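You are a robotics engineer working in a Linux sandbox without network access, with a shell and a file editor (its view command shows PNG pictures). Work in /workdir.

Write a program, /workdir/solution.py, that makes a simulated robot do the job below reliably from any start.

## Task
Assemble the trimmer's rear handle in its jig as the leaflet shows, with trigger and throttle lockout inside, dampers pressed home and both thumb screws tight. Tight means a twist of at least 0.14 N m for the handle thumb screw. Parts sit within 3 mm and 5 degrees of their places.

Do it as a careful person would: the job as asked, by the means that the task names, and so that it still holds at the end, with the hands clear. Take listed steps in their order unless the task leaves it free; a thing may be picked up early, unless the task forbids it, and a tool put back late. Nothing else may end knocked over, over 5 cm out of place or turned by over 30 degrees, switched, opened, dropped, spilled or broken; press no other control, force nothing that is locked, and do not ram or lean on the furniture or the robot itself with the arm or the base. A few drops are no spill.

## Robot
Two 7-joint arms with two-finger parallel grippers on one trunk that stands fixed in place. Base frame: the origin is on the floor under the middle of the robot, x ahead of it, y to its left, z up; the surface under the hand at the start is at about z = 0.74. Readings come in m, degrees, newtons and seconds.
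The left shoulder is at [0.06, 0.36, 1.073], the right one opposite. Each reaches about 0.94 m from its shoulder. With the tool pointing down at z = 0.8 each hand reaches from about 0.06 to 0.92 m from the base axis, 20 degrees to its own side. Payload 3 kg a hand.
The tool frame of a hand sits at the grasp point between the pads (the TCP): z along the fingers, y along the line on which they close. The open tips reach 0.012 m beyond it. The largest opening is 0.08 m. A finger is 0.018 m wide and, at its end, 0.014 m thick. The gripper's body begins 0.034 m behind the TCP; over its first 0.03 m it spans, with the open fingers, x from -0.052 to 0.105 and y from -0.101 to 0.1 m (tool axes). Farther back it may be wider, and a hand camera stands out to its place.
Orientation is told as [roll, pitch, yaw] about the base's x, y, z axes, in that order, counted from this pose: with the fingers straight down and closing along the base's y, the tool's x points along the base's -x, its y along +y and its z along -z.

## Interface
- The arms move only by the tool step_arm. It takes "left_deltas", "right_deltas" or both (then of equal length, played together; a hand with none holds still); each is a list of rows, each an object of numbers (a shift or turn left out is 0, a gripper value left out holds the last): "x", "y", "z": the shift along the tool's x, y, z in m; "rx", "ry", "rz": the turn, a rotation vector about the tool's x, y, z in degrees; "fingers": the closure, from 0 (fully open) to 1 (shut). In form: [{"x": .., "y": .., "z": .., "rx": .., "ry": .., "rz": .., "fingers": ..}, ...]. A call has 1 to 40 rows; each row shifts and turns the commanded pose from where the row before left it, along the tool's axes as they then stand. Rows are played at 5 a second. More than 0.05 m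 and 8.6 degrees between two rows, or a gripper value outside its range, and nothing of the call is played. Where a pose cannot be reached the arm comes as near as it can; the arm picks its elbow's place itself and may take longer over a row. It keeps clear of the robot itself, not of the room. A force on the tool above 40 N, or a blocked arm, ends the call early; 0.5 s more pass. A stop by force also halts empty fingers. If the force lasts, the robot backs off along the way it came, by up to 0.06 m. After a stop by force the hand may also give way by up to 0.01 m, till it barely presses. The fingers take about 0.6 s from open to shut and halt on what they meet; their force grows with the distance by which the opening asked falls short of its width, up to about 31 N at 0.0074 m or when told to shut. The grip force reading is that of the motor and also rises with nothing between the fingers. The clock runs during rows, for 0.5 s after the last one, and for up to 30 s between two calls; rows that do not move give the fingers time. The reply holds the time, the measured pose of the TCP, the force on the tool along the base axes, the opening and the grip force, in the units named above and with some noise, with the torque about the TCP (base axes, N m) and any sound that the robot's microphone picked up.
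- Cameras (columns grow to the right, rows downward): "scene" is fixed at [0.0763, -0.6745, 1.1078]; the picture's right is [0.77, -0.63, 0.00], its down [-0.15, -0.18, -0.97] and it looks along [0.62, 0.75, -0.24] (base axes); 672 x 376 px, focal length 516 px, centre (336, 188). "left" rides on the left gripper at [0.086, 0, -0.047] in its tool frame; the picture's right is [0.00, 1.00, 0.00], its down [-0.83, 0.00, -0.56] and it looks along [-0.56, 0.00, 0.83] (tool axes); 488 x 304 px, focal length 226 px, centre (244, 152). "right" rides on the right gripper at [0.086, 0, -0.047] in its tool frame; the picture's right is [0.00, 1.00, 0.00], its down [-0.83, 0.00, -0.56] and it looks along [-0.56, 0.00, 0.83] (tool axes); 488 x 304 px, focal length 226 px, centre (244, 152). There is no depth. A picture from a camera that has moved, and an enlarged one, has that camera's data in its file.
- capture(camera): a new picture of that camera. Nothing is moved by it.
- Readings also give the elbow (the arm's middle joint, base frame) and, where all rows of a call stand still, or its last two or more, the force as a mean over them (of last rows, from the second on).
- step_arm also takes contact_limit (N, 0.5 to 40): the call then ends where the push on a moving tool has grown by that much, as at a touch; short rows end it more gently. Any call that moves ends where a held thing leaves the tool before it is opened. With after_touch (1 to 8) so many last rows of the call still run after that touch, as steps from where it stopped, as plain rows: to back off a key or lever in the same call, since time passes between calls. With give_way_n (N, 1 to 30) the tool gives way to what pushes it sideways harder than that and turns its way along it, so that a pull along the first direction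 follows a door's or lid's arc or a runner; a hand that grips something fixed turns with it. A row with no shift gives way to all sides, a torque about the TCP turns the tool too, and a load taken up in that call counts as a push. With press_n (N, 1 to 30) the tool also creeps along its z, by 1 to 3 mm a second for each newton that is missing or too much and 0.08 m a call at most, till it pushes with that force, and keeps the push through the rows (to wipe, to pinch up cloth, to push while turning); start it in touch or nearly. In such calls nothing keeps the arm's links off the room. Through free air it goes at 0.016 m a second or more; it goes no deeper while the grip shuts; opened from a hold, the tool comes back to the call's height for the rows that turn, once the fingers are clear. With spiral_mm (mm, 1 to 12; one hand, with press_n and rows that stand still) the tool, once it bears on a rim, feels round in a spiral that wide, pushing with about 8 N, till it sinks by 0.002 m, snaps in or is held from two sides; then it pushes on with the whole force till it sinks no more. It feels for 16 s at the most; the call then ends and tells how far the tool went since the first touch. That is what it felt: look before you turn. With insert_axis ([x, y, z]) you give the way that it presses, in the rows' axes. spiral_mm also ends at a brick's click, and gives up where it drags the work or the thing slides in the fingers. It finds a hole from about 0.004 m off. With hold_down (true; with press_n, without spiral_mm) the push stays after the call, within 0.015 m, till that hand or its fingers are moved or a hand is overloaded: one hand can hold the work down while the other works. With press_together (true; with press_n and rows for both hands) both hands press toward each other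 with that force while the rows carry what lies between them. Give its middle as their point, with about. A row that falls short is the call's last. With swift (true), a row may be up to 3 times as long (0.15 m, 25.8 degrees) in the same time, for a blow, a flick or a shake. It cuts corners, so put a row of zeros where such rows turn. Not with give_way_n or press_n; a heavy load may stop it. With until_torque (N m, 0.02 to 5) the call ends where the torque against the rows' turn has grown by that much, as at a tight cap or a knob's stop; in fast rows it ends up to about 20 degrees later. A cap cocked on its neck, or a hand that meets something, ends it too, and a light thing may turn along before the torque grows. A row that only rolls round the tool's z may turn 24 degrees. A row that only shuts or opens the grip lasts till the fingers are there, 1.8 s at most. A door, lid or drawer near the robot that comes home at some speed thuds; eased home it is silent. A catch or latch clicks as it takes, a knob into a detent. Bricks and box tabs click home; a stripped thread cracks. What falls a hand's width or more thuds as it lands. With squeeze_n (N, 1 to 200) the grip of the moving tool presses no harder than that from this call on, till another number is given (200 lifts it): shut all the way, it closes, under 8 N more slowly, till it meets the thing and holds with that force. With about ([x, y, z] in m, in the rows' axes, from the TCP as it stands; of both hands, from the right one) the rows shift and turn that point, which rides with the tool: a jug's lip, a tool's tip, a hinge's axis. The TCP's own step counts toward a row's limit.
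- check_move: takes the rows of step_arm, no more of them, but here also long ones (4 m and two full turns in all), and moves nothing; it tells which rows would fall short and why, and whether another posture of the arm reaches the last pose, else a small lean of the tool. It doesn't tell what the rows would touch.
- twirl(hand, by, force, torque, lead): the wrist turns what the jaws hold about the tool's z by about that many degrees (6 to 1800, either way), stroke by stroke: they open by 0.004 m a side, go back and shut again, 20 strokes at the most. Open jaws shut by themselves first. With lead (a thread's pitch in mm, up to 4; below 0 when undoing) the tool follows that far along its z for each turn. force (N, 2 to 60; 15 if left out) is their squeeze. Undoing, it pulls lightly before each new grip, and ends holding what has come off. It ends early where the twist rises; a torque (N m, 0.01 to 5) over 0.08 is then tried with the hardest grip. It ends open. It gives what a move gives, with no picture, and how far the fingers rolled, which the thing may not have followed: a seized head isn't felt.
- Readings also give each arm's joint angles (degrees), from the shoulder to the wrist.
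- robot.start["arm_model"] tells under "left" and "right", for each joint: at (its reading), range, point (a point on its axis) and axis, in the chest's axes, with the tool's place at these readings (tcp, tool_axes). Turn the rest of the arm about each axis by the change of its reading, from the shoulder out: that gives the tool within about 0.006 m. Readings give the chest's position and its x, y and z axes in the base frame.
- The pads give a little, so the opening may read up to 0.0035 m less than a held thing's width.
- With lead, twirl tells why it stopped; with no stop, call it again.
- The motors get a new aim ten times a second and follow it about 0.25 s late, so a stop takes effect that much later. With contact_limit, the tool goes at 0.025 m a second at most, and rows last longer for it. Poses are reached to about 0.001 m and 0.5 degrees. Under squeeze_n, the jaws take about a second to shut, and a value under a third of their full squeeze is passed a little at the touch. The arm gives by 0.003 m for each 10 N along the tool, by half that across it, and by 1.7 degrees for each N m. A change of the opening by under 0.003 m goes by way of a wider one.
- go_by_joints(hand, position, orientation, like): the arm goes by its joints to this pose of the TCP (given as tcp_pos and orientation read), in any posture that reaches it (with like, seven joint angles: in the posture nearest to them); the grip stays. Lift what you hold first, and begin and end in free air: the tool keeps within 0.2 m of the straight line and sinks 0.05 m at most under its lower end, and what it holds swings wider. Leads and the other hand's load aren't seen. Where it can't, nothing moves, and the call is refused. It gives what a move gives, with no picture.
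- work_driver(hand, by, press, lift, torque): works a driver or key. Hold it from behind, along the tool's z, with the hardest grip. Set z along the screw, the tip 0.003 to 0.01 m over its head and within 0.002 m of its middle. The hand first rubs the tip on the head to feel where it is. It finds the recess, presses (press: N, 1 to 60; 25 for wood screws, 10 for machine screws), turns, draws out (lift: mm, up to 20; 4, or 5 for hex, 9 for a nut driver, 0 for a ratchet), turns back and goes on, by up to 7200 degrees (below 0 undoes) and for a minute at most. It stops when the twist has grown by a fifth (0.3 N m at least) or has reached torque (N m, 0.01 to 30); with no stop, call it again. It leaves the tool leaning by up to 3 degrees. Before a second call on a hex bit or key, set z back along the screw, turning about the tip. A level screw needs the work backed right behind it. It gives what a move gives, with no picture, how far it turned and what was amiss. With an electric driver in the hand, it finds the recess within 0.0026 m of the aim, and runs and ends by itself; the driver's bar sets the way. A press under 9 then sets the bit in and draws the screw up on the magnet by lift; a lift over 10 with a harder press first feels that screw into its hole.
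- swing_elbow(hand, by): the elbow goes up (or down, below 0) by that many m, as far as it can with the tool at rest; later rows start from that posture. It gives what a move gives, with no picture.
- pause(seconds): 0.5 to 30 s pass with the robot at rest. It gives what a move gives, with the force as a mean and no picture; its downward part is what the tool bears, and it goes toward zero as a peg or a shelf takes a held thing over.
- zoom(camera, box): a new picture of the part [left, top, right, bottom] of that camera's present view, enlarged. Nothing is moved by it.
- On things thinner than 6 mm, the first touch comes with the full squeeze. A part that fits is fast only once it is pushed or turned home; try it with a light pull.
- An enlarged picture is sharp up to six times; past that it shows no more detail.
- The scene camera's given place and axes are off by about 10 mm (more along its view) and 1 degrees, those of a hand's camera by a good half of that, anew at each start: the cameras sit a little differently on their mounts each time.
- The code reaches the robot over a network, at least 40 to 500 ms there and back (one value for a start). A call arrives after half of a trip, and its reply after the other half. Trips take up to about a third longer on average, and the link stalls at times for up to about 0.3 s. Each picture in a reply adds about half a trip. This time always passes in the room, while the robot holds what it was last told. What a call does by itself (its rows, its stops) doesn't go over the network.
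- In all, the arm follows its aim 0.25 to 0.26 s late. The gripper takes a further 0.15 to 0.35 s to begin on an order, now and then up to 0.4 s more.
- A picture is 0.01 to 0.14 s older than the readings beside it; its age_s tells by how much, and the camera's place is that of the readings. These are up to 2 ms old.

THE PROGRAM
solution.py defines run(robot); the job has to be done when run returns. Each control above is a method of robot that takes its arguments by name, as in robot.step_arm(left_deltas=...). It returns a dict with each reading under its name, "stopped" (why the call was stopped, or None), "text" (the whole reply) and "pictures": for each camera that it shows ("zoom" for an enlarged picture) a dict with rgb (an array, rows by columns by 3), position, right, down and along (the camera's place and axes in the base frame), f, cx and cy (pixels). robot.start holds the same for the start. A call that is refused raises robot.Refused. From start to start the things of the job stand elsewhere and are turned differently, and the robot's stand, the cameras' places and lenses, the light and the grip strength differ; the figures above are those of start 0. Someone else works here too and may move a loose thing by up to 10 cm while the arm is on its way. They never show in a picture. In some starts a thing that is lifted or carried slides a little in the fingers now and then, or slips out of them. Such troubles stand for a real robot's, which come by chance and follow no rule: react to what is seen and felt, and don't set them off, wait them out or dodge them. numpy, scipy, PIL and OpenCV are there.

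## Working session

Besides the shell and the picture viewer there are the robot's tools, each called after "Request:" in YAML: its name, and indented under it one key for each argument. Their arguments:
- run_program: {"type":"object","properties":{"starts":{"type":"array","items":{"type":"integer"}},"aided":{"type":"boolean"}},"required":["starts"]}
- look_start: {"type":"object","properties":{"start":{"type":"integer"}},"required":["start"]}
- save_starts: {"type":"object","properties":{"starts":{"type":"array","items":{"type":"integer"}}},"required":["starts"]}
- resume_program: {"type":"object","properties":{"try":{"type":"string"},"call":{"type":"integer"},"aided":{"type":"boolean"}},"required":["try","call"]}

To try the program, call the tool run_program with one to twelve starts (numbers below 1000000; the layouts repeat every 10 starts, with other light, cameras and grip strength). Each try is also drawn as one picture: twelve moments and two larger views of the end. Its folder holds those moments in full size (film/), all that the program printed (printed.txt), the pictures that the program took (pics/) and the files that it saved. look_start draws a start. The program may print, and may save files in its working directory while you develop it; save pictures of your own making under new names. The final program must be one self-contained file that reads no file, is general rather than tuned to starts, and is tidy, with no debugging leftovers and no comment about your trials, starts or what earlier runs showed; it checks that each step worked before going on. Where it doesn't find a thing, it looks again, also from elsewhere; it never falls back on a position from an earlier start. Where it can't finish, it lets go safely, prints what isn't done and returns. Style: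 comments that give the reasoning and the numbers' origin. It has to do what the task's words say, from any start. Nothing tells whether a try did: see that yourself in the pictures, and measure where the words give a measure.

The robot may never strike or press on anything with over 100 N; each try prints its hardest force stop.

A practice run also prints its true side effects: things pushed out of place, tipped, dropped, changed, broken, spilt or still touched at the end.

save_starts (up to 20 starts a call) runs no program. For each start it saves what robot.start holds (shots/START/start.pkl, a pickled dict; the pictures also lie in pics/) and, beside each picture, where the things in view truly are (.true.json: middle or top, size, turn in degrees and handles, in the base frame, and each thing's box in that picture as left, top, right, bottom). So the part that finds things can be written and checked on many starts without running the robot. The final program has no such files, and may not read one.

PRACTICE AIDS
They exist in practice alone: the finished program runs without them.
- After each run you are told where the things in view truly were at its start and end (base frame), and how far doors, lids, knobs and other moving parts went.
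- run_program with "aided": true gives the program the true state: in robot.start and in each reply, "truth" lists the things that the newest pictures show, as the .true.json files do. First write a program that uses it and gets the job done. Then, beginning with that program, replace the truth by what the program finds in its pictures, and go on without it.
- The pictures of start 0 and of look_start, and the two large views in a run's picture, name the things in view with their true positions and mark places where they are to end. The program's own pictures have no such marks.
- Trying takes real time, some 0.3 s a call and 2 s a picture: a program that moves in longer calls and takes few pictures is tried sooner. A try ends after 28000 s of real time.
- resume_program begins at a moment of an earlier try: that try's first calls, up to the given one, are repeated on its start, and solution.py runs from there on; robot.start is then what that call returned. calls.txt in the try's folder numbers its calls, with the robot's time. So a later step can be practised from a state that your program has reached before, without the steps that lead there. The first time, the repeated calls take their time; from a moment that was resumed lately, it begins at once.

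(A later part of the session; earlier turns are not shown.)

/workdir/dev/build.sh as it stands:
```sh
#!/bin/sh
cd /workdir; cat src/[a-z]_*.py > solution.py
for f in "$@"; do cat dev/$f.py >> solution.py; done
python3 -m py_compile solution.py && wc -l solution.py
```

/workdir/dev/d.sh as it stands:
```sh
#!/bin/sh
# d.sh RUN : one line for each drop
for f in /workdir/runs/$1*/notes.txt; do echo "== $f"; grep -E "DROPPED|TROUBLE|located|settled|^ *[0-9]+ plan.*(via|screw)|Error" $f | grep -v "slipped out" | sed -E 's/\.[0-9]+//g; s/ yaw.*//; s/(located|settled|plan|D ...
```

```bash
cd /workdir; cat src/c_vision.py
```

```text
# ---------------------------------------------------------------- seeing
# Colours are told by log(red / green) and log(blue / green), less those of the table in the same
# picture; that takes out exposure, shadow and the camera's colour cast. Each class is a score of
# those two and of the log brightness, with the scores at which it begins and at which it is sure.

COLOURS = {
    "blue": (lambda a, b, light: b - a, 0.7, 1.3),
    "red": (lambda a, b, light: a, 0.22, 0.6),
    "yellow": (lambda a, b, light: -b - np.maximum(a, -3 * a - 0.3), 0.12, 0.5),
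    "brass": (lambda a, b, light: np.exp(light) * (0.35 - b), 0.15, 0.5),
    "grey": (lambda a, b, light: np.minimum(b, 1.2 - b), 0.04, 0.3),
    "dark grey": (lambda a, b, light: np.minimum(b.clip(-0.1, 0.5), 1 + 3.5 * a) - 0.5 * light, 0.1, 0.75),
    "hole": (lambda a, b, light: -light, 0.6, 2.2),
}


# The hand camera's pose in the tool's frame, from the told places of its pictures.
CAMERA = frame(85.85, 0, -47.4, 0, -34.22) @ frame(yaw=90)


def chroma(rgb):
    logs = np.log(cv2.GaussianBlur(rgb.astype(np.float32), (0, 0), 0.7) + 4)
    return np.dstack([logs[..., 0] - logs[..., 1], logs[..., 2] - logs[..., 1], logs.mean(2)])


def stripes(light, scale):
    """How plainly each place is striped at the spring's pitch of 2 mm (a little less when seen aslant).
    The coil mirrors what is round it, so it has no colour of its own."""
    small = cv2.resize(light, None, fx=4 / scale, fy=4 / scale, interpolation=cv2.INTER_AREA)
    fine = (small - cv2.GaussianBlur(small, (0, 0), 3)).clip(-0.05, 0.05)  # cut, so that one hard edge doesn't count
    u, v = np.mgrid[-20:21, -20:21] / 4
    energy = 0
    for angle in np.radians(np.arange(0, 180, 12)):
        along, across = u * math.cos(angle) + v * math.sin(angle), v * math.cos(angle) - u * math.sin(angle)
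        window = np.exp(-(along / 2.2) ** 2 / 2 - across ** 2 / 2)
        waves = [(window / window.sum() * wave(2 * np.pi * along / 1.8)).astype(np.float32) for wave in (np.cos, np.sin)]
        energy = np.maximum(energy, np.hypot(*[cv2.filter2D(fine, -1, wave) for wave in waves]))
    return (cv2.resize(energy, light.shape[::-1]) - 0.008) / 0.012


class Lens:
    """A pinhole: picture size, focal length and centre."""

    def __init__(self, shape, f, centre):
        self.shape, self.f, self.centre = shape, f, np.asarray(centre, float)

    def pixels(self, points):
        return self.centre + self.f * points[..., :2] / np.maximum(points[..., 2:], 1.0)

    def contains(self, pixels):
        return ((pixels >= 0) & (pixels <= np.array(self.shape[::-1]) - 1)).all(-1)


class View(Lens):
    """A hand camera's picture (one, or a square of tiles) and the pose it was taken from."""

    def __init__(self, arm, boxes):
        self.boxes = [[int(edge) for edge in box] for box in boxes]
        tiles = [arm.link.call("zoom", camera=arm.side, box=box)["pictures"]["zoom"] for box in self.boxes]
        told = tiles[0]
        self.tiles = [tile["rgb"] for tile in tiles]
        super().__init__(self.joined(self.tiles).shape[:2], told["f"], (told["cx"] - 0.5, told["cy"] - 0.5))
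        self.arm, self.opening, self.told = arm, arm.opening, np.eye(4)
        axes = np.array([told["right"], told["down"], told["along"]], float).T
        self.told[:3, :3] = Rotation.from_matrix(axes).as_matrix()
        self.told[:3, 3] = 1000 * np.asarray(told["position"])
        self.offset = self.told[:3, 3] - carry(arm.pose, CAMERA[:3, 3])
        self.relative = self.hidden = None
        self.explained = {}  # by colour, where things of that colour are known to be
        self.lid = np.zeros(self.shape, bool)  # where the upper shell's top is

    @staticmethod
    def joined(tiles):
        n = math.isqrt(len(tiles))
        return np.vstack([np.hstack(tiles[k:k + n]) for k in range(0, n * n, n)])

    @property
    def nominal(self):
        return frame(*-self.arm.offset) @ self.told

    @property
    def camera(self):
        return self.nominal @ self.arm.mount

    @property
    def tool(self):
        return self.nominal @ inv(CAMERA)

    def project(self, points):
        return self.pixels(carry(inv(self.camera), points))

    def on_level(self, pixel, z):
        camera = self.camera
        ray = camera[:3, :3] @ np.r_[(np.asarray(pixel) - self.centre) / self.f, 1]
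        return camera[:3, 3] + ray * (z - camera[2, 3]) / min(ray[2], -0.05)

    def colours(self):
        """Both chromas and the brightness against the table's; each tile has its own exposure."""
        if self.relative is None:
            tiles = []
            for tile in map(chroma, self.tiles):
                few = tile[::4, ::4].reshape(-1, 3)
                table = few[np.abs(few[:, :2] - self.arm.table_colour).max(1) < 0.13]
                plenty = len(table) > 0.15 * len(few)
                level = np.median(table, 0) if plenty else np.r_[self.arm.table_colour, np.percentile(few[:, 2], 75)]
                tiles.append(tile - level.astype(np.float32))
            self.relative = self.joined(tiles)
        return cv2.split(self.relative)

    def fingers(self):
        """Where the fingers are in the picture, with a margin that is wide until the camera is calibrated."""
        margin = 0.8 if self.arm.calibrated else 12
        if self.hidden is None or self.hidden[0] != margin:
            bodies = [prism(box(-9.5 - margin, 9.5 + margin, *sorted([side * (self.opening / 2 - margin), side * (
                self.opening / 2 + thick + margin)])), -30, end + margin)
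                for side in (-1, 1) for thick, end in ((15.5, 12), (22, -7))]
            self.hidden = margin, Solid(*bodies).mask(self, inv(self.camera) @ self.tool) > 0
        return self.hidden[1]

    def likeness(self, colour):
        """From 0 to 1, how much each pixel is of that colour; NaN behind the fingers and where it is explained."""
        a, b, light = self.colours()
        if colour == "striped":
            picture = stripes(light, self.scale(self.on_level(self.centre, TABLE + 15)))
        else:
            score, low, high = COLOURS["dark grey" if colour == "knob" else colour]
            picture = (score(a, b, light) - low) / (high - low)
        if colour == "knob" and self.lid.any():  # on the upper shell it shows only by its darker sides
            picture[self.lid] = (np.median(light[self.lid]) - light[self.lid] - 0.15) / 0.4
        picture = picture.clip(0, 1).astype(np.float32)
        picture[self.fingers() | self.explained.get(colour, False)] = np.nan
        return picture

    def scale(self, point):
        return self.f / max(20.0, carry(inv(self.camera), point)[2])


def find_edges(likeness, pixels, normals, reach):
    """Along each normal, the offset of the steepest fall in likeness, and its height (NaN if hidden)."""
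    offsets = np.arange(-reach - 2, reach + 3.0)
    profile = sample(likeness, pixels[:, None] + offsets[:, None] * normals[:, None], np.nan)
    fall = (profile[:, :-4] + profile[:, 1:-3] - profile[:, 3:-1] - profile[:, 4:]) / 2
    hidden = np.isnan(fall[:, reach])
    fall = np.nan_to_num(fall)
    k = np.clip(np.argmax(fall * (1 - 0.4 * (offsets[2:-2] / reach) ** 2), 1), 1, 2 * reach - 1)
    before, peak, after = (fall[np.arange(len(k)), k + j] for j in (-1, 0, 1))
    fine = np.clip(0.5 * (before - after) / np.minimum(before - 2 * peak + after, -1e-6), -1, 1)
    return k - reach + fine, np.where(hidden, np.nan, peak)


def fit(kind, views, in_cameras, spread, reach, trusted=None, heights=None):
    """Moves the part's silhouette onto the edges of its colour.

    in_cameras(x) gives the part's pose in each view's camera; x starts at zero and is expected within
    spread. reach is the first search range in mm. Points that aren't trusted, or that the heights hide,
    are left out. Returns x and the share of the silhouette that then lies on an edge in the worst view.
    """
    # Further unknowns, in pixels: each picture's own shift (0.002 of its focal length, for what the
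    # calibration leaves), and last how far a colour's edge lies outside the true one.
    n = len(spread)
    prior = 1 / np.r_[spread, np.repeat([0.002 * view.f for view in views], 2), 0.5] ** 2
    x, steps = np.zeros(len(prior)), 0.01 * np.eye(n)
    looks = [(k, view, solid, view.likeness(colour)) for k, view in enumerate(views) for solid, colour in kind.looks]
    for halvings in (0, 0.5, 1, 2, 3, 4, 9, 9):
        poses, shifted = in_cameras(x[:n]), [in_cameras(x[:n] + step) for step in steps]
        slopes, misses, ranges, owners, looked = [], [], [], [], np.zeros(len(views))
        for k, view, solid, likeness in looks:
            pose, own = poses[k], slice(n + 2 * k, n + 2 * k + 2)
            points, normals = solid.silhouette(view, pose, int(65 * solid.radius ** 0.5))
            keep = trusted(points) if trusted else np.ones(len(points), bool)
            if heights:
                keep &= heights.in_sight(carry(view.camera @ pose, points), view.camera[:3, 3])
            points, normals = points[keep], normals[keep]
            if not len(points):
                continue
            pixels, seen = view.pixels(carry(pose, points)), carry(pose, points)
            span = int(np.clip(max(reach / 2 ** halvings, 0.5) * view.f / np.median(seen[:, 2]), 3, 60))
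            offset, height = find_edges(likeness, pixels + x[own] + x[-1] * normals, normals, span)
            looked[k] += np.isfinite(height).sum()
            good = height > 0.25
            moved = np.stack([view.pixels(carry(other[k], points)) - pixels for other in shifted], 1) / 0.01
            slope = np.zeros((len(points), len(x)))
            slope[:, :n], slope[:, own], slope[:, -1] = (moved * normals[:, None]).sum(2), normals, 1
            slopes.append(slope[good])
            misses.append(offset[good])
            ranges.append(np.full(good.sum(), span))
            owners += [k] * good.sum()
        if sum(map(len, misses)) < 20:
            return x[:n], 0.0
        slopes, misses, ranges = np.vstack(slopes), np.concatenate(misses), np.concatenate(ranges)
        change = np.zeros(len(x))
        for _ in range(5):
            # Neighbouring points err together, so some twenty of them count as one.
            weights = 0.05 / (0.2 * ranges) ** 2 / (1 + ((misses - slopes @ change) / (0.45 * ranges)) ** 2) ** 2
            weights *= (ranges / 3) ** 1.5
            weighted = slopes.T * weights
            change = np.linalg.solve(weighted @ slopes + np.diag(prior), weighted @ misses - prior * x)
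        x += change
    fitting = np.bincount(owners, np.abs(misses - slopes @ change) < 0.6 * ranges, len(views))
    return x[:n], (fitting / np.maximum(looked, 1))[looked >= 0.1 * looked.max()].min()


class Patch(Lens):
    """A cut-out of a likeness round a point, shrunk to so many px over the solid's radius, in which the
    solid's silhouettes are tried up to roam mm off."""

    def __init__(self, solid, view, likeness, point, roam, size=28):
        self.solid, self.view, self.to_camera, self.pixel = solid, view, inv(view.camera), view.project(point)
        scale = min(view.scale(point), size / solid.radius)
        self.shrink, self.roam = scale / view.scale(point), int(roam * scale) + 1
        half = int(1.45 * solid.radius * scale) + 5
        warp = np.c_[self.shrink * np.eye(2), half + self.roam - self.shrink * self.pixel]
        self.patch = np.nan_to_num(cv2.warpAffine(likeness, warp, (2 * (half + self.roam) + 1,) * 2, borderValue=np.nan), nan=0.3)
        super().__init__((2 * half + 1,) * 2, view.f * self.shrink, (view.centre - self.pixel) * self.shrink + half)

    def places(self, spots):
        """Where in a response the solid has its middle at these spots."""
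        return (self.view.project(spots) - self.pixel) * self.shrink + self.roam

    def correlate(self, template):
        return cv2.matchTemplate(self.patch, template.astype(np.float32), cv2.TM_CCORR)

    def response(self, pose):
        """For each shift of the silhouette, the likeness inside it less that around it."""
        inside = self.solid.mask(self, self.to_camera @ pose)
        around = cv2.dilate(inside, np.ones((3, 3)), iterations=3) - inside
        return self.correlate(inside / max(1, inside.sum()) - around / max(1, around.sum()))


class CoilPatch(Patch):
    """The spring has no outline to speak of, so its turns are matched: a wave that winds round the coil."""
    TURN, ALONG = np.mgrid[0:2 * np.pi:0.05, 0.4:17.8:0.2].reshape(2, -1)
    OUTWARD = np.c_[np.cos(TURN), np.sin(TURN), 0 * TURN]
    SURFACE = COIL * OUTWARD + np.outer(ALONG, (0, 0, 1))
    WAVE = np.exp(1j * (2 * np.pi * ALONG / PITCH - TURN))

    def __init__(self, view, point, roam):
        light, scale = view.colours()[2], view.scale(point)
        fine = (light - cv2.GaussianBlur(light, (0, 0), 0.6 * scale)) * ~view.fingers()
        fine /= np.sqrt(cv2.GaussianBlur(fine ** 2, (0, 0), scale) + 0.02 ** 2)
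        super().__init__(SPRING.solid, view, fine, point, roam, 50)

    def response(self, pose):
        """For each shift, the wave's strength in the picture, scaled to match a silhouette's response."""
        pose = self.to_camera @ pose
        points = carry(pose, self.SURFACE)
        facing = np.maximum(-(points * (self.OUTWARD @ pose[:3, :3].T)).sum(1) / np.linalg.norm(points, axis=1), 0) ** 2
        cells = np.ravel_multi_index(self.pixels(points).round().astype(int).T[::-1], self.shape, mode="clip")
        templates = [np.bincount(cells, wave * facing, np.prod(self.shape)).reshape(self.shape) for wave in (self.WAVE.real, self.WAVE.imag)]
        return 2.5 * np.hypot(*map(self.correlate, templates)) / (facing.sum() + 300)


class EdgePatch(Patch):
    """A screw has the shells' colour, so it is matched by the directions of its edges, on any ground."""

    def __init__(self, view, point, roam):
        edges = edge_directions(view, view.scale(point), 0.4, 0.08) * ~(view.fingers() | view.explained["parts"])[..., None]
        super().__init__(FALLEN_SCREW.solid, view, edges, point, roam, 48)

    def response(self, pose):
        inside = np.zeros(self.shape, np.float32)
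        for body in self.solid.bodies:
            corners = np.round(16 * self.pixels(carry(self.to_camera @ pose, body.reshape(-1, 3)))).astype(np.int32)
            cv2.fillConvexPoly(inside, cv2.convexHull(corners), 1, shift=4)
        dy, dx = np.gradient(cv2.GaussianBlur(inside, (0, 0), 0.7))
        return self.correlate(np.dstack([dx * dx - dy * dy, 2 * dx * dy]) / (dx * dx + dy * dy).sum())


def detect_spring(view, level):
    """The spring's sides mirror the table, so it is found by its top: a grey ring round a dark bore."""
    spacing, top = 0.7, level + SPRING_TOP
    x, y = view.on_level(view.centre, top)[:2]
    extent = min(400, (view.camera[2, 3] - top) * 1.2 * view.shape[1] / 2 / view.f)
    steps = np.arange(-extent, extent, spacing)
    spots = np.stack(np.broadcast_arrays(x + steps[np.abs(steps) < 260, None], y + steps, top), -1)
    a, b, light = view.colours()
    pixels = view.project(spots)
    grey, light = sample(np.where(view.fingers(), 0, np.minimum(b - a, 0.5)), pixels), sample(light, pixels)
    distance = np.hypot(*np.mgrid[-14:15, -14:15]) * spacing

    def mean(picture, inner, outer):
        kernel = ((distance >= inner) & (distance < outer)).astype(np.float32)
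        return cv2.filter2D(picture, -1, kernel / kernel.sum())

    # Against table or wood the ring stands out by being grey, against the shell by being light.
    ring_light, ring_grey = mean(light, 4, 5.2), mean(grey, 4, 5.2)
    standing_out = np.maximum(ring_grey - np.abs(mean(grey, 7.5, 9.8)),
                              np.minimum(ring_grey, 0.3 * (ring_light - mean(light, 7.5, 9.8))))
    score = np.minimum(ring_light - mean(light, 0, 3), standing_out / 0.2)
    peaks = np.argwhere((score > 0.3) & (score == cv2.dilate(score, np.ones((15, 15)))))
    return [(min(1.0, 0.3 + score[i, j] / 2), frame(*spots[i, j, :2], level)) for i, j in peaks]


def detect(kind, view, level):
    """Every place in a wide view where the part may stand on that level, as (score, pose)."""
    if kind is SPRING:
        return detect_spring(view, level)
    likeness = view.likeness(kind.colour)
    blobs = cv2.morphologyEx((likeness > 0.5).astype(np.uint8), cv2.MORPH_CLOSE, np.ones((3, 3)))
    _, _, stats, centres = cv2.connectedComponentsWithStats(blobs)
    solid, found = kind.solid, []
    turns = [frame(yaw=yaw) @ frame(*-solid.middle) for yaw in ([0] if kind.round else range(0, 360, 10))]
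    for (_, _, width, height, area), pixel in zip(stats[1:], centres[1:]):
        point = view.on_level(pixel, level + solid.middle[2])
        scale = view.scale(point)
        if 0.12 < area / (np.pi * (solid.radius * scale) ** 2) < 2.5:
            roam = max(0.4 * solid.radius, max(width, height) / scale / 2 - 0.8 * solid.radius)
            patch = Patch(solid, view, likeness, point, roam)
            (_, score, _, at), turn = max(((cv2.minMaxLoc(patch.response(frame(*point) @ turn)), turn) for turn in turns),
                                          key=lambda tried: tried[0][1])
            if score > 0.45:
                found.append((score, frame(*view.on_level(pixel + (np.array(at) - patch.roam) / patch.shrink, point[2])) @ turn))
    return found


def refine(kind, views, pose, reach=6.0, spread=(5, 5, 1, 0.01, 0.01, 10), axes=np.eye(4), **options):
    """The part's pose fitted to the views, and the share of its silhouette that fits. spread is how
    far the pose may be off along and about these axes, through the part's middle."""
    centre = axes.copy()
    centre[:3, 3] = carry(pose, kind.solid.middle)
    cameras = [inv(view.camera) @ centre for view in views]
    rest = inv(centre) @ pose
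    x, share = fit(kind, views, lambda x: [camera @ nudge(x) @ rest for camera in cameras], spread, reach, **options)
    return centre @ nudge(x) @ rest, share


@functools.cache
def attitudes(kind):
    """Poses with the part's middle at the origin, some 18 degrees apart, for every way that it can lie.
    The upper shell is too wide to topple; it and the spring's turns need finer steps."""
    step, most = {UPPER_SHELL: (8, 16), SPRING: (6, 90), FALLEN_SCREW: (9, 180)}.get(kind, (18, 90 if kind.reversible else 180))
    return [frame(yaw=heading, pitch=lean) @ frame(yaw=spin) @ frame(*-kind.solid.middle)
            for lean in range(0, most + 1, step)
            for heading in np.linspace(0, 360, max(1, round(360 / step * math.sin(math.radians(lean)))), False)
            for spin in range(0, 1 if kind.round else 360, step)]


def contrast(solid, view, colour, pose):
    return Patch(solid, view, view.likeness(colour), carry(pose, solid.middle), 0).response(pose).max()


def matches(patches, point, roam, turns):
    """For each attitude, how well the patches together show it at its best spot near the point, and that pose."""
    spots = point + np.mgrid[-12:13, -12:13, -12:13].reshape(3, -1).T * roam / 12
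    places = [patch.places(spots) for patch in patches]
    for turn in turns:
        scores = sum(sample(patch.response(frame(*point) @ turn), at) for patch, at in zip(patches, places))
        yield scores.max() / len(patches), frame(*spots[scores.argmax()]) @ turn


def recognise(kind, views, point, heights):
    """The pose that best explains close views from several sides, however the part lies near the point,
    and how well it does. The attitudes that suit the first view are tried at every spot of a grid, and the
    best are refined."""
    solid, roam = kind.solid, 8 + 0.5 * kind.solid.radius if kind is not FALLEN_SCREW else 15

    def possible(pose, give):
        """Nothing lies under the table, and no pin stands out through the upper shell's top."""
        tops = carry(pose, LID_SPOTS)
        return carry(pose, solid.vertices)[:, 2].min() > heights.grid.min() - give and (
            kind is not UPPER_SHELL or (heights.at(tops) - tops[:, 2]).max() < give)

    special = {SPRING: CoilPatch, FALLEN_SCREW: EdgePatch}.get(kind)
    patches = [special(view, point, 1.3 * roam) if special
               else Patch(solid, view, view.likeness(kind.colour), point, 1.3 * roam, 20) for view in views]
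    turns = sorted(attitudes(kind), key=lambda turn: -patches[0].response(frame(*point) @ turn).max())[:300]
    starts = [(score, pose) for score, pose in matches(patches, point, roam, turns)
              if possible(pose, 6)]
    if special and starts:  # these have no silhouette of one colour, so the same is done in finer steps
        pose = max(starts, key=first)[1]
        middle = carry(pose, solid.middle)
        turns = [frame(*-middle) @ pose @ frame(*solid.middle) @ nudge((0, 0, 0, a, b, 0)) @ frame(*-solid.middle)
                 for a in range(-6, 7, 2) for b in range(-6, 7, 2)]
        score, pose = max(matches([special(view, middle, 5) for view in views], middle, 3, turns), key=first)
        if kind is FALLEN_SCREW:  # the jig has edges enough to match half of it, but no dark knob
            score += 0.45 * max(contrast(SCREW.solid, view, "knob", pose) for view in views) - 0.1
        return score, pose
    fits = []
    for _, pose in sorted(starts, key=first)[-8:]:
        pose, share = refine(kind, views, pose, 3 + 0.06 * solid.radius, (5, 5, 5, 15, 15, 15), heights=heights)
        score = np.mean([contrast(shape, view, colour, pose) for view in views for shape, colour in kind.looks])
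        if possible(pose, 3):
            fits.append(((share + score) / 2, pose))
    return max(fits, key=first, default=(0.0, None))


def spring_from_above(views, pose):
    """The upright spring's pose from pictures straight down its bore, and how plainly they show it. Its
    top turn mirrors the ceiling as a white ring; its yaw puts the upper leg's sides and end on edges."""
    steps, yaws = np.arange(-140, 141) / 10, np.arange(0, 360, 0.5)
    spots = carry(pose, np.stack(np.broadcast_arrays(steps, steps[:, None], SPRING_TOP), -1))
    radius = np.hypot(*np.mgrid[-60:61, -60:61]) / 10
    inside, ring, outside = (((radius > COIL + a) & (radius < COIL + b)).astype(np.float32)
                             for a, b in ((-1.1, -0.6), (-0.4, 0.4), (0.6, 1.1)))
    kernel = ring / ring.sum() - (inside / inside.sum() + outside / outside.sum()) / 2
    # For each of the three edges, a row of points just on the leg and one just beside it.
    along, across = np.linspace(3.2, LEG - 0.3, 8), np.linspace(-0.35, 0.35, 8)
    rows = [[np.broadcast_arrays(COIL + side * (WIRE + off), along) for off in (-0.25, 0.25)] for side in (-1, 1)]
    rows = np.moveaxis(rows + [[np.broadcast_arrays(COIL + across, LEG + off) for off in (-0.3, 0.3)]], 2, -1)
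    rows = np.array([rows @ frame(yaw=yaw)[:2, :2].T for yaw in yaws])
    centres, contrasts, evidence = [], [], np.zeros(len(yaws))
    for view in views:
        picture = cv2.GaussianBlur(sample(np.dstack(view.colours()), view.project(spots)), (0, 0), 1)
        _, peak, _, at = cv2.minMaxLoc(cv2.filter2D(picture[..., 1:].sum(2), -1, kernel)[80:-80, 80:-80])
        centres.append(steps[np.add(at, 80)])
        contrasts.append(peak)
        on, beside = np.moveaxis(sample(picture, 10 * (rows + centres[-1] - steps[0])).mean(3) * (2, 2, 1), 2, 0)
        evidence += np.log(0.04 + np.linalg.norm(on - beside, axis=2)).sum(1)
    return pose @ frame(*np.mean(centres, 0), 0, yaws[np.argmax(evidence)]), min(contrasts)


def edge_directions(view, scale, blur=0.1, faint=0.3):
    """Each pixel's edge direction as a doubled angle, which a change of light or background leaves alone.
    The picture is blurred by so many mm first; an edge of the faint contrast per mm counts half."""
    picture = cv2.GaussianBlur(np.dstack(view.colours()), (0, 0), max(0.7, blur * scale))
    dy, dx = np.gradient(picture * np.float32(scale), axis=(0, 1))
    energy = (dx * dx + dy * dy).sum(2) + faint ** 2
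    return np.dstack([(dx * dx - dy * dy).sum(2), 2 * (dx * dy).sum(2)]) / energy[..., None]


def slide(kind, before, after, held):
    """Compares two pictures of a part in the fingers: its shift in mm, and how well it matches unshifted."""
    pose = inv(before.camera) @ before.tool @ held
    scale = before.scale(before.tool[:3, 3])
    roam = int(6 * scale)
    inside = cv2.dilate(kind.solid.mask(before, pose), np.ones((int(scale) | 1,) * 2)) * ~before.fingers()
    old = edge_directions(before, scale) * inside[..., None]
    new = np.pad(edge_directions(after, scale), ((roam, roam), (roam, roam), (0, 0)))
    scores = cv2.matchTemplate(new, old, cv2.TM_CCORR) / (old * old).sum()
    return (np.array(cv2.minMaxLoc(scores)[3]) - roam) / scale, scores[roam, roam], scores.max()
```

```bash
cd /workdir; cp -r src src_028; dev/build.sh; dev/d.sh 028 170 | grep -A22 -E "^== ?.*_31" | head -60
```

```text
2082 solution.py
```

Request:
run_program:
  starts: [42,43]

```text
start 42: the program ran to its end; ended at 1192 s after 580 calls; force stops 0; side effects: none; picture: runs/029_start42/film.png
truly, at the start (base frame, m): upper handle shell middle [0.886, 0.07, 0.747], turned -78.0 degrees; throttle trigger middle [0.727, 0.025, 0.749], turned 168.0 degrees; throttle lockout lever middle [0.681, 0.173, 0.749], turned 131.0 degrees; return spring middle [0.621, -0.096, 0.749], turned 80.0 degrees; stop switch middle [0.716, -0.394, 0.749], turned -2.0 degrees; throttle cable guide middle [0.643, -0.286, 0.749], turned -61.0 degrees; vibration damper middle [0.614, -0.239, 0.749], turned 57.0 degrees; vibration damper middle [0.763, -0.367, 0.749], turned -168.0 degrees; handle thumb screw middle [0.695, -0.138, 0.757], turned 35.0 degrees; handle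 thumb screw middle [0.939, -0.282, 0.757], turned 42.0 degrees; line eyelet middle [0.715, -0.61, 0.75], turned -90.0 degrees; lower handle shell middle [0.819, -0.199, 0.763], turned -90.0 degrees; screw block middle [0.9, -0.45, 0.753], turned -90.0 degrees; line eyelet middle [0.715, -0.685, 0.75], turned -84.0 degrees
truly, at the end (base frame, m): upper handle shell middle [0.819, -0.199, 0.773], turned -90.0 degrees; throttle trigger middle [0.839, -0.232, 0.765], turned -92.0 degrees; throttle lockout lever middle [0.86, -0.182, 0.765], turned -89.0 degrees; return spring middle [0.848, -0.204, 0.765], turned -91.0 degrees; throttle cable guide middle [0.8, -0.302, 0.765], turned -90.0 degrees; vibration damper middle [0.776, -0.285, 0.766], turned -122.0 degrees; vibration damper middle [0.823, -0.285, 0.766], turned 161.0 degrees; handle thumb screw middle [0.786, -0.109, 0.777], turned -101.0 degrees; handle thumb screw middle [0.801, -0.27, 0.777], turned -78.0 degrees; line eyelet middle [0.715, -0.61, 0.75], turned -90.0 degrees; line eyelet middle [0.715, -0.685, 0.75], turned -84.0 degrees; feed spring middle [0.72, -0.79, 0.747], turned -90.0 degrees; line head housing middle [0.845, -0.68, 0.761], turned -80.0 degrees; scrap tray middle [0.86, 0.66, 0.754], turned -90.0 degrees; cracked pulley middle [0.845, 0.495, 0.756], turned -90.0 degrees
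567162 fit [-0.71922015  0.00080871  0.15216252 -0.28914665  0.50897702 -0.03731993] 0.8521739130434782 20.8
    lower [-0.58516833 -0.27650969 -6.07006054] [0.0, 0.5, -0.3] stopped in row 6 (right hand): the force None
plan thumb screw right via [ 703. -162.] lean 61 cost 6.706191301071766 pitch -36.0 24.0 yaw 15.003200936597857 grip [-1.1647158  -0.3168622  30.59468977] 22.0
    lower [-0.41890084  0.96647337 -0.19023808] [0.1, -0.7, 0.4] None None
  shut 20.5 41.8 [1.0, -0.4, 0.2]
    lower [ 1.39736496 -0.59315928 -2.17669644] [0.6, 0.7, -0.1] stopped in row 12 (right hand): the forc None
thumb screw [(0.55, 688, -145, 0)]
  stray [ 690.        -140.         749.2909447] 0.643908403802713
  stray [ 815.        -220.         757.2909447] 0.2978507510898852
  stray [ 785.        -107.5        776.2909447] 0.25824889037322857
  stray [ 820.        -240.         757.2909447] 0.19454962160372138
  located thumb screw 0.822483 [ 686.67685803 -141.7910166   752.29093866] lean 69.14183774467845 yaw 124.51781156800466
  settled thumb screw False [ 686.67685803 -141.7910166   752.49401855] 70.00000000000001 -17.000006037095886
plan thumb screw right direct cost 9.395645878958145 pitch -29.999999999999996 40.0 yaw 177.39377015834725 grip [-3.53167502  0.16075722 33.21324444] 22.0
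    lower [-0.44454052  0.49980126  1.95715828] [0.7, 0.7, 0.5] None None
  shut 20.6 41.5 [0.3, 0.6, -0.2]
  hold [0.14419159 0.        ] 0.3131068 0.3293963 fit [-0.36381008 -0.0352535  -0.43959462  0.04496378 -0.32296076 -0.07943107] 0.4369747899159664 20.6
  hold [0.14419159 0.        ] 0.31434003 0.32273713 fit [-0.17756295 -0.0301324  -0.37792259  0.0587377  -0.36995484 -0.05916193] 0.36885245901639346 20.6
  aligned [-0.29581812 -0.25781564 -0.3836726 ] 0.2090215564939664
    lower [ 0.44819957 -0.55620025 -0.09581086] [0.1, -0.2, 0.3] None None
  gap 3.0958108611167745 [ 0.44819957 -0.55620025 -3.09581086]
    lower [-0.0434546   0.09549941 -0.9090553 ] [1.2, 0.0, 0.4] None None
  twirl [ 0.6565454  -0.30450059  1.2909447 ] None 1020.0 None 32.800000000000004
  twirl [1.4565454  0.09549941 2.5909447 ] None 900.0 None 32.7
  twirl [-0.3434546   1.09549941  2.4909447 ] the twist at the wrist rose to the torque asked for 261.0 None 33.300000000000004
    lower [ 0.1565454  -1.20450059 -4.0090553 ] [-0.4, -0.4, -0.1] stopped in row 13 (right hand): the forc None
    pressed 4 {} [-1.9, -1.2, 4.4] None 
  felt 5.990944701728722
The handle is assembled and both thumb screws are tight.

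start 43: the program ran to its end; ended at 1043 s after 478 calls; force stops 0; side effects: none; picture: runs/029_start43/film.png
truly, at the start (base frame, m): upper handle shell middle [0.785, 0.108, 0.747], turned -106.0 degrees; throttle trigger middle [0.625, -0.098, 0.749], turned 156.0 degrees; throttle lockout lever middle [0.653, 0.219, 0.749], turned -90.0 degrees; return spring middle [0.883, -0.136, 0.749], turned -112.0 degrees; stop switch middle [0.728, -0.461, 0.749], turned 9.0 degrees; throttle cable guide middle [0.622, -0.317, 0.749], turned -13.0 degrees; vibration damper middle [0.762, -0.306, 0.749], turned -1.0 degrees; vibration damper middle [0.612, -0.488, 0.749], turned -50.0 degrees; handle thumb screw middle [0.693, -0.296, 0.757], turned -166.0 degrees; handle thumb screw middle [0.778, -0.356, 0.757], turned 104.0 degrees; line eyelet middle [0.665, -0.56, 0.75], turned -90.0 degrees; lower handle shell middle [0.769, -0.149, 0.763], turned -90.0 degrees; screw block middle [0.85, -0.4, 0.753], turned -90.0 degrees; line eyelet middle [0.665, -0.635, 0.75], turned -84.0 degrees
truly, at the end (base frame, m): upper handle shell middle [0.769, -0.15, 0.773], turned -90.0 degrees; throttle trigger middle [0.789, -0.183, 0.765], turned -90.0 degrees; throttle lockout lever middle [0.809, -0.133, 0.765], turned -90.0 degrees; return spring middle [0.799, -0.155, 0.765], turned -89.0 degrees; stop switch middle [0.81, -0.235, 0.765], turned -136.0 degrees; throttle cable guide middle [0.751, -0.253, 0.765], turned -90.0 degrees; vibration damper middle [0.773, -0.235, 0.766], turned 118.0 degrees; handle thumb screw middle [0.751, -0.22, 0.777], turned 175.0 degrees; handle thumb screw middle [0.736, -0.059, 0.777], turned 165.0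 degrees; line eyelet middle [0.665, -0.635, 0.75], turned -84.0 degrees; line eyelet middle [0.665, -0.56, 0.75], turned -90.0 degrees; feed spring middle [0.67, -0.74, 0.747], turned -90.0 degrees; line head housing middle [0.795, -0.63, 0.761], turned -80.0 degrees; cracked pulley middle [0.795, 0.545, 0.756], turned -90.0 degrees; scrap tray middle [0.81, 0.71, 0.754], turned -90.0 degrees; screw block middle [0.85, -0.4, 0.753], turned -90.0 degrees
00162071 -0.0630199 ] [-0.1, 0.3, 0.0] None None
  gap 3.0630198952034107 [ 5.29027343e-01  1.62070518e-03 -3.06301990e+00]
    lower [ 0.3504134   0.29534426 -0.10002827] [-0.1, 0.3, 1.0] None None
  twirl [-0.7495866   0.09534426  1.39997173] None 1120.0 None 34.2
  twirl [-0.2495866   0.59534426  2.59997173] None 890.0 None 32.800000000000004
  twirl [-1.2495866  -0.70465574  1.99997173] the twist at the wrist rose to the torque asked for 222.0 None 33.8
    lower [ 0.4504134   0.89534426 -4.10002827] [-0.9, 0.0, 1.0] stopped in row 11 (right hand): the forc None
    pressed 4 {} [-1.7, -0.2, 4.2] None 
  felt 5.899971734322321
plan thumb screw right direct cost 0.7960146288459704 pitch -2.7476974471293716e-05 0.0 yaw 90.0 grip [ 0.  0. 32.] 22
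  measured thumb screw 1 [ 7.77888162e+02 -3.56309218e+02  7.40308465e+02 -3.92876909e-05
  3.36646239e-05 -1.47214144e-01] change [ 0.68033285  1.0572412  -0.08901983] 0.7972972972972973
plan thumb screw right direct cost 0.18684118887428441 pitch 3.933089606456097e-05 0.0 yaw 90.0 grip [ 0.  0. 32.] 22
    lower [-0.91181882  0.09080421 -0.89153473] [0.1, 0.2, -0.3] None None
  measured thumb screw 2 [ 7.77946388e+02 -3.55460877e+02  7.40381327e+02 -1.62899715e-04
  1.09197689e-04 -1.47208019e-01] change [0.05822533 0.84834088 0.07286209] 0.6891891891891891
  shut 20.7 42.1 [0.0, -0.1, -0.6]
  in hand [ 0.07040945 -0.61715972  0.0981494   0.47820415  0.1335074   0.03742661] 0.9565217391304348
  hold [0. 0.] 0.86094224 0.86094224 fit [-0.97046278  0.03693035  0.67331358 -0.38605185 -0.12773442 -0.05647124] 0.6810344827586207 20.7
  hold [0. 0.] 0.8961247 0.8961247 fit [-0.98308905  0.03139064  0.71963293  0.08157828 -0.13865495  0.02841644] 0.9741379310344828 20.7
  aligned [-0.0436246  -0.00060066 -0.50443838] 0.26755745027820055
    lower [-0.65579618  0.34996581 -0.10308029] [0.9, 0.5, 0.9] None None
  gap 3.1030802863128883 [-0.65579618  0.34996581 -3.10308029]
    lower [-0.3401062  -0.19449324 -0.20002827] [0.3, -0.5, 1.0] None None
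  twirl [-0.5401062  -0.19449324  2.49997173] None 990.0 None 33.2
  twirl [-0.2401062   0.50550676  4.69997173] None 900.0 None 34.0
  twirl [-0.5401062   0.70550676  5.79997173] the twist at the wrist rose to the torque asked for 287.0 None 34.1
    lower [ 0.1598938  -0.19449324 -4.00002827] [0.4, -0.4, 0.4] stopped in row 12 (right hand): the forc None
    pressed 4 {} [-1.3, -0.2, 4.3] None 
  felt 6.099971734322253
The handle is assembled and both thumb screws are tight.
```

```bash
cd /workdir; ls runs | grep 028; cat dev/d.sh; cat dev/calls.py; cat dev/truth.py; cat dev/rs.py
```

```text
028_start30
028_start31
028_start32
028_start33
028_start34
028_start35
028_start36
028_start37
028_start38
028_start39
028_start40
028_start41
#!/bin/sh
# d.sh RUN : one line for each drop
for f in /workdir/runs/$1*/notes.txt; do echo "== $f"; grep -E "DROPPED|TROUBLE|located|settled|^ *[0-9]+ plan.*(via|screw)|Error" $f | grep -v "slipped out" | sed -E 's/\.[0-9]+//g; s/ yaw.*//; s/(located|settled|plan|DROPPED) (throttle |return |stop |cable |thumb |upper )?/\1 /' | awk '/DROPPED/{printf "\n%s %s:", $1, $3; next} /located/{printf " L"; next} /settled/{printf " %s%s", $4=="True"?"up":"lean"$8, "("$5","$6","$7")"; next} /plan/{printf " >%s/c%s", $(NF-5), $(NF-3); next} {printf " !%s", $0}' | tr -d '[]' | cut -c1-${2:-260}; echo; done
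# calls.py RUN name lo-hi: arm readings and the truth of the named thing
import pickle,glob,sys,numpy as np
start,log=pickle.load(open(glob.glob(f'/workdir/runs/{sys.argv[1]}*/log.pkl')[0],'rb'))
lo,hi=map(int,sys.argv[3].split('-'))
for i in range(lo-1,hi):
    n,k,r=log[i]
    if n!='zoom' and isinstance(r,dict):
        s=k.get('hand') or ('left' if 'left_deltas' in k else 'right')
        T=r.get('truth',[]); T=T if isinstance(T,list) else T.get('things',T)
        t=[(*[round(1000*v) for v in t['centre']],round(t.get('yaw')),t.get('tilt')) for t in T if sys.argv[2] in t['name']]
        print(i+1,s[0],[round(1000*v) for v in r[s+'_tcp_pos']],[round(v) for v in r[s+'_orientation']],round(1000*r[s+'_opening'],1),[round(v) for v in r[s+'_ft_force']],*t,r.get('heard') or '',(r['stopped'] or '')[:50])
# truth.py RUN name lo-hi : the true state of things with that name over the calls
import pickle,sys,glob
start,log=pickle.load(open(glob.glob(f'/workdir/runs/{sys.argv[1]}*/log.pkl')[0],'rb'))
lo,hi=map(int,sys.argv[3].split('-')) if len(sys.argv)>3 else (0,9999)
last=None
for i,(n,k,r) in enumerate(log):
    if lo<=i+1<=hi and isinstance(r,dict) and 'truth' in r:
        T=r['truth']; T=T if isinstance(T,list) else T.get('things',T)
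        s=sorted((*[round(1000*v) for v in t['centre']],t.get('yaw'),t.get('tilt')) for t in T if sys.argv[2] in t['name'])
        if s and s!=last: print(i+1,n,r.get('time_s',''),s); last=s
# rs.py RUN lo-hi [n]: the recognise fits' views with overlays
from lib import *
r=Run(sys.argv[1]); lo,hi=map(int,sys.argv[2].split('-')); ims=[]
for name,vs,p0,a,k,(p,share),who in r.fits:
    if who=='recognise' and lo<=r.meta['views'][vs[0]][1][-1]<=hi:
        for v in vs:
            V=r.view(v); ims.append(label(cv2.resize(draw(V,[] if p is None else [(KINDS[name],p)],0.7),(488,304),interpolation=cv2.INTER_AREA),f'{V.call} v{v} {share:.2f} lean {0 if p is None else lean_of(p):.0f}'))
sheet(ims[:int(sys.argv[3]) if len(sys.argv)>3 else 12],'a',3)
```

```bash
cd /workdir; grep -n -E "CONFIG|plan|TROUBLE|gap|settled|shut|DROP|hold |SLID|lower" runs/028_start31/notes.txt | cut -c1-210 | head -70
```

```text
1:  0 CONFIG thumb screw,upper shell-,return spring- way,way,seat 2 1
6: 55     lower [-0.3 0.48 -11.28] [-0.1, 1.4, 0.1] stopped in row 9 (right hand): the force None
21: 86 plan return spring right direct cost 4.67 pitch 12.00 12.00 yaw -67.50 grip [0.75 -1.81 24.38] 10.50
22: 88 plan return spring right direct cost 3.94 pitch 12.00 12.00 yaw -67.50 grip [0.75 -1.81 24.38] 10.50
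23: 92     lower [0.38 0.3 1.07] [-0.7, -0.3, -1.0] None None
24: 96   shut 9.20 26.20 [-0.5, 0.5, 0.2]
25:100   hold [0.09 -0.9] 0.47 0.65 fit [-0 0 0 0 0 0] 0.00 9.20
26:100   SLID
28:108   hold [0 0] 0.89 0.89 fit [-0 0 0 -0 0 0] 0.00 9.20
30:109     lower [-0.39 0.51 -1.6] [1.0, 0.4, 2.5] None None
31:109   gap -0.40 [-0.39 0.51 0.4]
35:119 plan upper shell left direct cost 9.70 pitch -12.00 -12.00 yaw 84.00 grip [75.86 -24.34 14.68] 50
37:124 plan upper shell left direct cost 8.89 pitch -12.00 -12.00 yaw 84.00 grip [75.86 -24.34 14.68] 50
38:127     lower [0.45 0.09 -0.15] [0.3, -0.6, -0.6] None None
40:130   shut 51.10 27.00 [0.1, -0.3, 0.2]
42:134   hold [-0.29 -2.02] 0.07 0.39 fit [4.31 -0 0.48 -0.21 0.99 1.79] 0.67 49.90
43:134   SLID
44:140   hold [0 0] 0.84 0.84 fit [-0.63 -0.07 0.35 -0.35 0.19 -0.71] 0.42 49.90
46:141     lower [-0.28 0.26 -3.03] [0.7, 0.6, 0.0] stopped in row 9 (left hand): the force  None
47:141   gap 1.03 [-0.28 0.26 -1.03]
50:147 plan thumb screw right direct cost 0.97 pitch 6.00 6.00 yaw 180.00 grip [-0.56 0 32.51] 22
52:151 plan thumb screw right direct cost 0.37 pitch 6.00 6.00 yaw 180.00 grip [-0.56 0 32.51] 22
53:154     lower [-1.13 -0.82 -0.16] [1.0, -0.5, 0.8] None None
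55:160   shut 21.00 27.00 [0.1, 0.1, -0.1]
57:163 DROPPED thumb screw way
58:164 TROUBLE the part has slipped out of the fingers
65:180   settled thumb screw False [780 -220 744.29] 180.00 33.00
66:180 plan thumb screw right via [ 715. -195.] lean 90 cost 38.69 pitch -30.00 60.00 yaw -45.00 grip [7.4 -7.4 18.88] 22.00
67:184     lower [1.5 1.1 -0.98] [1.0, 0.2, 2.7] None None
68:188   shut 20.20 26.90 [0.1, -1.5, 5.3]
69:194     lower [-1.16 0.38 -2.17] [1.2, -0.1, 0.3] stopped in row 12 (right hand): the forc None
76:215   settled thumb screw False [700.31 -170.86 752.49] 70.00 -16.00
77:215 plan thumb screw right direct cost 13.58 pitch 24.00 -46.00 yaw -1.06 grip [-10.69 0.2 33.76] 22.00
78:218     lower [0.81 0.25 0.77] [0.8, 1.4, 0.4] None None
79:221   shut 20.70 26.90 [0.0, -0.6, -0.4]
80:225   hold [0 -0.18] 0.55 0.56 fit [-2.82 -0.14 -1.31 0.07 12.58 0.03] 0.58 20.70
81:229   hold [0 -0.18] 0.52 0.53 fit [-2.87 -0.13 -1.23 0.01 12.4 0.09] 0.56 20.70
83:230     lower [0.31 -0.19 -9.54] [0.2, -0.1, 0.6] stopped in row 5 (right hand): the force None
84:230   gap 12.54 [0.31 -0.19 -12.54]
85:238   hold [0 0] 0.51 0.51 fit [-2.86 -0.16 -1.25 0.02 12.43 0.03] 0.56 20.70
87:239     lower [0.16 -0.37 -9.64] [1.1, -0.5, 0.7] stopped in row 5 (right hand): the force None
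88:239   gap 12.64 [-1.59 1.41 -12.64]
89:243   hold [0 0] 0.54 0.54 fit [-2.88 -0.14 -1.26 0.03 12.61 0.08] 0.58 20.70
91:244     lower [-0.25 0.09 -9.54] [0.1, 0.2, 0.6] stopped in row 4 (right hand): the force None
92:244   gap 12.54 [1.51 -1.69 -12.54]
93:245 TROUBLE the thumb screw doesn't go in
94:249     lower [0.89 -1.13 -0.85] [-0.7, 0.9, 0.3] stopped in row 12 (right hand): the forc None
101:271   settled thumb screw False [698.94 -169.67 752.49] 70.00 -15.50
102:271 plan thumb screw right direct cost 13.65 pitch -24.00 46.00 yaw 179.47 grip [-10.69 0.1 33.76] 22.00
103:275     lower [-1.29 1.13 1.97] [0.4, 0.1, -0.2] None None
104:278   shut 20.50 27.10 [0.3, 0.4, -0.3]
105:282   hold [0 -0.14] 0.58 0.58 fit [1.11 -0.15 1.32 -0.16 -0.66 0.02] 0.19 20.50
106:284   hold [0.14 -0.14] 0.57 0.57 fit [0.23 -0.3 1.63 -0.09 -1.32 0.15] 0.59 20.50
108:285     lower [0.45 -0.16 -9.24] [0.8, -0.2, -0.1] stopped in row 4 (right hand): the force None
109:285   gap 12.24 [0.45 -0.16 -12.24]
110:292   hold [0 -0.14] 0.56 0.56 fit [0.45 -0.2 1.4 0.01 -1.92 0.07] 0.58 20.50
112:293     lower [0.09 0.1 -9.14] [-0.8, -0.5, 1.0] stopped in row 5 (right hand): the force None
113:293   gap 12.14 [1.35 -2.06 -12.14]
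114:296   hold [0 -0.14] 0.56 0.56 fit [0.24 -0.18 1.54 0.1 -1.66 0.05] 0.52 20.50
116:297     lower [-0.2 0.07 -8.94] [0.8, -0.1, 0.3] stopped in row 5 (right hand): the force None
117:297   gap 11.94 [-1.45 2.24 -11.94]
118:298 TROUBLE the thumb screw doesn't go in
119:302     lower [0.2 -0.63 -3.32] [-0.4, -0.8, -0.9] stopped in row 12 (right hand): the forc None
126:323   settled thumb screw False [698.97 -171.25 752.49] 70.00 -16.75
127:323 plan thumb screw right direct cost 19.58 pitch 24.00 -46.00 yaw -0.53 grip [-10.69 0.1 33.76] 22.00
128:327     lower [-0.66 0.35 -0.13] [-0.4, -0.7, -0.5] None None
129:329   shut 20.60 26.80 [0.4, 0.5, -0.2]
130:333   hold [0 -0.18] 0.48 0.50 fit [-2.7 -0.03 -0.86 -0.13 11.72 0.32] 0.57 20.60
131:337   hold [0 -0.18] 0.52 0.53 fit [-2.46 -0.09 -0.94 -0.12 11.07 0.27] 0.57 20.60
133:338     lower [0.44 -0.16 -9.84] [0.2, 1.1, 0.5] stopped in row 4 (right hand): the force None
```

```bash
cd /workdir/dev; ./py calls.py 028_start31 "thumb screw" 214-246; ./py calls.py 028_start31 "thumb screw" 270-298; ./py calls.py 028_start31 "upper" 140-146 | tail -2
```

```text
214 r [687, -194, 873] [0, -2, 46] 80.0 [0, -1, 1] (707, -181, 751, -150, 90) (786, -357, 757, -124, 0)  
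216 r [699, -170, 824] [0, 24, 119] 80.0 [0, 0, 0] (707, -181, 751, -150, 90) (786, -357, 757, -124, 0)  
217 r [701, -170, 784] [0, 24, 119] 29.8 [1, 0, 0] (707, -181, 751, -150, 90) (786, -357, 757, -124, 0)  
218 r [699, -170, 763] [0, 24, 119] 29.8 [1, 1, 0] (707, -181, 751, -150, 90) (786, -357, 757, -124, 0)  
219 r [699, -170, 764] [0, 24, 119] 29.8 [1, 0, 0] (707, -181, 751, -150, 90) (786, -357, 757, -124, 0)  
220 r [699, -170, 764] [0, 24, 119] 20.7 [-1, 0, -1] (705, -181, 752, -150, 90) (786, -357, 757, -124, 0)  
221 r [699, -170, 764] [0, 24, 119] 20.7 [0, -1, 0] (705, -181, 752, -150, 90) (786, -357, 757, -124, 0)  
223 r [699, -170, 788] [0, 24, 119] 20.7 [0, 0, 0] (705, -181, 776, -150, 90) (786, -357, 757, -124, 0)  
224 r [744, -62, 831] [0, -46, -46] 20.7 [1, 0, 0] (749, -68, 815, 75, 20) (786, -357, 757, -124, 0)  
226 r [742, -62, 817] [0, -46, -45] 20.7 [0, 0, 0] (746, -67, 801, 75, 20) (786, -357, 757, -124, 0)  
227 r [742, -62, 817] [0, -46, -45] 20.7 [0, 1, 0] (746, -67, 801, 75, 20) (786, -357, 757, -124, 0)  
228 r [742, -62, 817] [0, -46, -46] 20.7 [-1, 0, -1] (747, -67, 801, 75, 20) (786, -357, 757, -124, 0)  
230 r [742, -62, 813] [0, -46, -46] 20.7 [0, 0, 1] (747, -67, 796, 75, 20) (786, -357, 757, -124, 0)  stopped in row 5 (right hand): the force on the to
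231 r [742, -62, 818] [0, -46, -46] 20.7 [0, 0, 0] (747, -67, 801, 75, 20) (786, -357, 757, -124, 0)  
232 r [744, -64, 817] [-1, -46, -46] 20.7 [-1, 0, 1] (748, -69, 801, 75, 20) (786, -357, 757, -124, 0)  
233 r [743, -63, 817] [0, -46, -45] 20.7 [-1, 0, 1] (748, -68, 801, 75, 20) (786, -357, 757, -124, 0)  
234 r [745, -64, 816] [0, -46, -46] 20.7 [0, -1, 0] (749, -69, 800, 75, 20) (786, -357, 757, -124, 0)  
235 r [744, -65, 816] [0, -46, -45] 20.7 [2, 0, 0] (749, -70, 800, 75, 20) (786, -357, 757, -124, 0)  
236 r [744, -64, 817] [0, -46, -45] 20.7 [0, 0, 0] (748, -69, 801, 75, 20) (786, -357, 757, -124, 0)  
237 r [744, -64, 817] [0, -46, -46] 20.7 [1, 0, 0] (749, -69, 801, 75, 20) (786, -357, 757, -124, 0)  
239 r [744, -64, 813] [0, -46, -46] 20.7 [1, 0, 1] (749, -69, 796, 75, 20) (786, -357, 757, -124, 0)  stopped in row 5 (right hand): the force on the to
240 r [744, -64, 817] [0, -46, -46] 20.7 [-1, 0, 0] (749, -69, 800, 75, 20) (786, -357, 757, -124, 0)  
241 r [741, -60, 818] [0, -46, -45] 20.7 [0, 0, 1] (746, -66, 801, 75, 20) (786, -357, 757, -124, 0)  
242 r [740, -61, 818] [0, -46, -46] 20.7 [1, 0, 1] (745, -66, 801, 75, 20) (786, -357, 757, -124, 0)  
244 r [741, -61, 813] [0, -46, -46] 20.7 [0, 0, 1] (745, -66, 796, 75, 20) (786, -357, 757, -124, 0)  stopped in row 4 (right hand): the force on the to
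245 r [741, -61, 817] [0, -46, -46] 20.7 [0, -1, 0] (745, -66, 800, 75, 20) (786, -357, 757, -124, 0)  
246 r [741, -61, 841] [0, -46, -46] 20.7 [1, 0, 0] (745, -66, 825, 75, 20) (786, -357, 757, -124, 0)  
270 r [686, -193, 872] [0, -2, 46] 80.1 [0, 0, 0] (706, -179, 751, -150, 90) (786, -357, 757, -124, 0)  
272 r [699, -170, 824] [0, -24, -59] 80.1 [0, -1, -1] (706, -179, 751, -150, 90) (786, -357, 757, -124, 0)  
273 r [697, -167, 782] [0, -24, -59] 29.4 [1, -1, 0] (706, -179, 751, -150, 90) (786, -357, 757, -124, 0)  
274 r [698, -168, 783] [0, -24, -59] 29.4 [0, 1, 1] (706, -179, 751, -150, 90) (786, -357, 757, -124, 0)  
275 r [700, -170, 762] [0, -24, -59] 29.4 [0, 0, 0] (706, -179, 751, -150, 90) (786, -357, 757, -124, 0)  
276 r [699, -170, 764] [0, -24, -59] 29.4 [0, 0, 0] (706, -179, 751, -150, 90) (786, -357, 757, -124, 0)  
277 r [699, -170, 764] [0, -24, -59] 20.5 [-1, -1, -1] (705, -180, 751, -150, 90) (786, -357, 757, -124, 0)  
278 r [699, -170, 764] [0, -24, -59] 20.5 [0, 0, 0] (705, -180, 751, -150, 90) (786, -357, 757, -124, 0)  
280 r [699, -169, 789] [0, -24, -59] 20.5 [0, 0, -1] (705, -179, 775, -150, 90) (786, -357, 757, -124, 0)  
281 r [744, -62, 833] [0, 46, 120] 20.5 [0, 0, 0] (748, -69, 817, 61, 20) (786, -357, 757, -124, 0)  
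283 r [744, -61, 816] [0, 46, 120] 20.5 [-1, 0, 0] (748, -68, 801, 61, 20) (786, -357, 757, -124, 0)  
285 r [744, -60, 812] [0, 46, 120] 20.5 [1, 0, 0] (748, -68, 797, 61, 20) (786, -357, 757, -124, 0)  stopped in row 4 (right hand): the force on the to
286 r [744, -60, 817] [0, 46, 120] 20.5 [-1, 0, -1] (748, -68, 801, 61, 20) (786, -357, 757, -124, 0)  
287 r [743, -59, 817] [0, 46, 120] 20.5 [0, -1, 0] (748, -67, 801, 61, 19) (786, -357, 757, -124, 0)  
288 r [744, -58, 816] [1, 46, 121] 20.5 [0, 1, 0] (748, -66, 800, 61, 20) (786, -357, 757, -124, 0)  
289 r [744, -58, 817] [0, 46, 120] 20.5 [1, 0, 0] (748, -66, 802, 61, 20) (786, -357, 757, -124, 0)  
290 r [743, -58, 816] [0, 46, 120] 20.5 [0, 0, -1] (747, -65, 801, 61, 20) (786, -357, 757, -124, 0)  
291 r [743, -58, 817] [0, 46, 120] 20.5 [-1, 0, 0] (747, -65, 802, 61, 20) (786, -357, 757, -124, 0)  
293 r [743, -59, 812] [0, 46, 120] 20.5 [-1, 0, 1] (747, -66, 796, 61, 20) (786, -357, 757, -124, 0)  stopped in row 5 (right hand): the force on the to
294 r [743, -59, 817] [0, 46, 120] 20.5 [1, 0, 0] (747, -66, 802, 61, 20) (786, -357, 757, -124, 0)  
295 r [746, -63, 817] [0, 46, 120] 20.5 [0, -1, 0] (750, -70, 802, 61, 20) (786, -357, 757, -124, 0)  
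297 r [746, -63, 812] [0, 46, 120] 20.5 [1, 0, 0] (750, -70, 797, 61, 21) (786, -357, 757, -124, 0)  stopped in row 5 (right hand): the force on the to
298 r [746, -63, 817] [0, 46, 120] 20.5 [0, -1, 0] (751, -70, 801, 61, 21) (786, -357, 757, -124, 0)  
144 l [752, -82, 843] [0, -13, -4] 80.1 [0, 0, 0] (768, 0, 773, -90, 0)  
146 l [724, 8, 904] [0, 34, 168] 80.1 [0, 0, 1] (768, 0, 773, -90, 0)  
```

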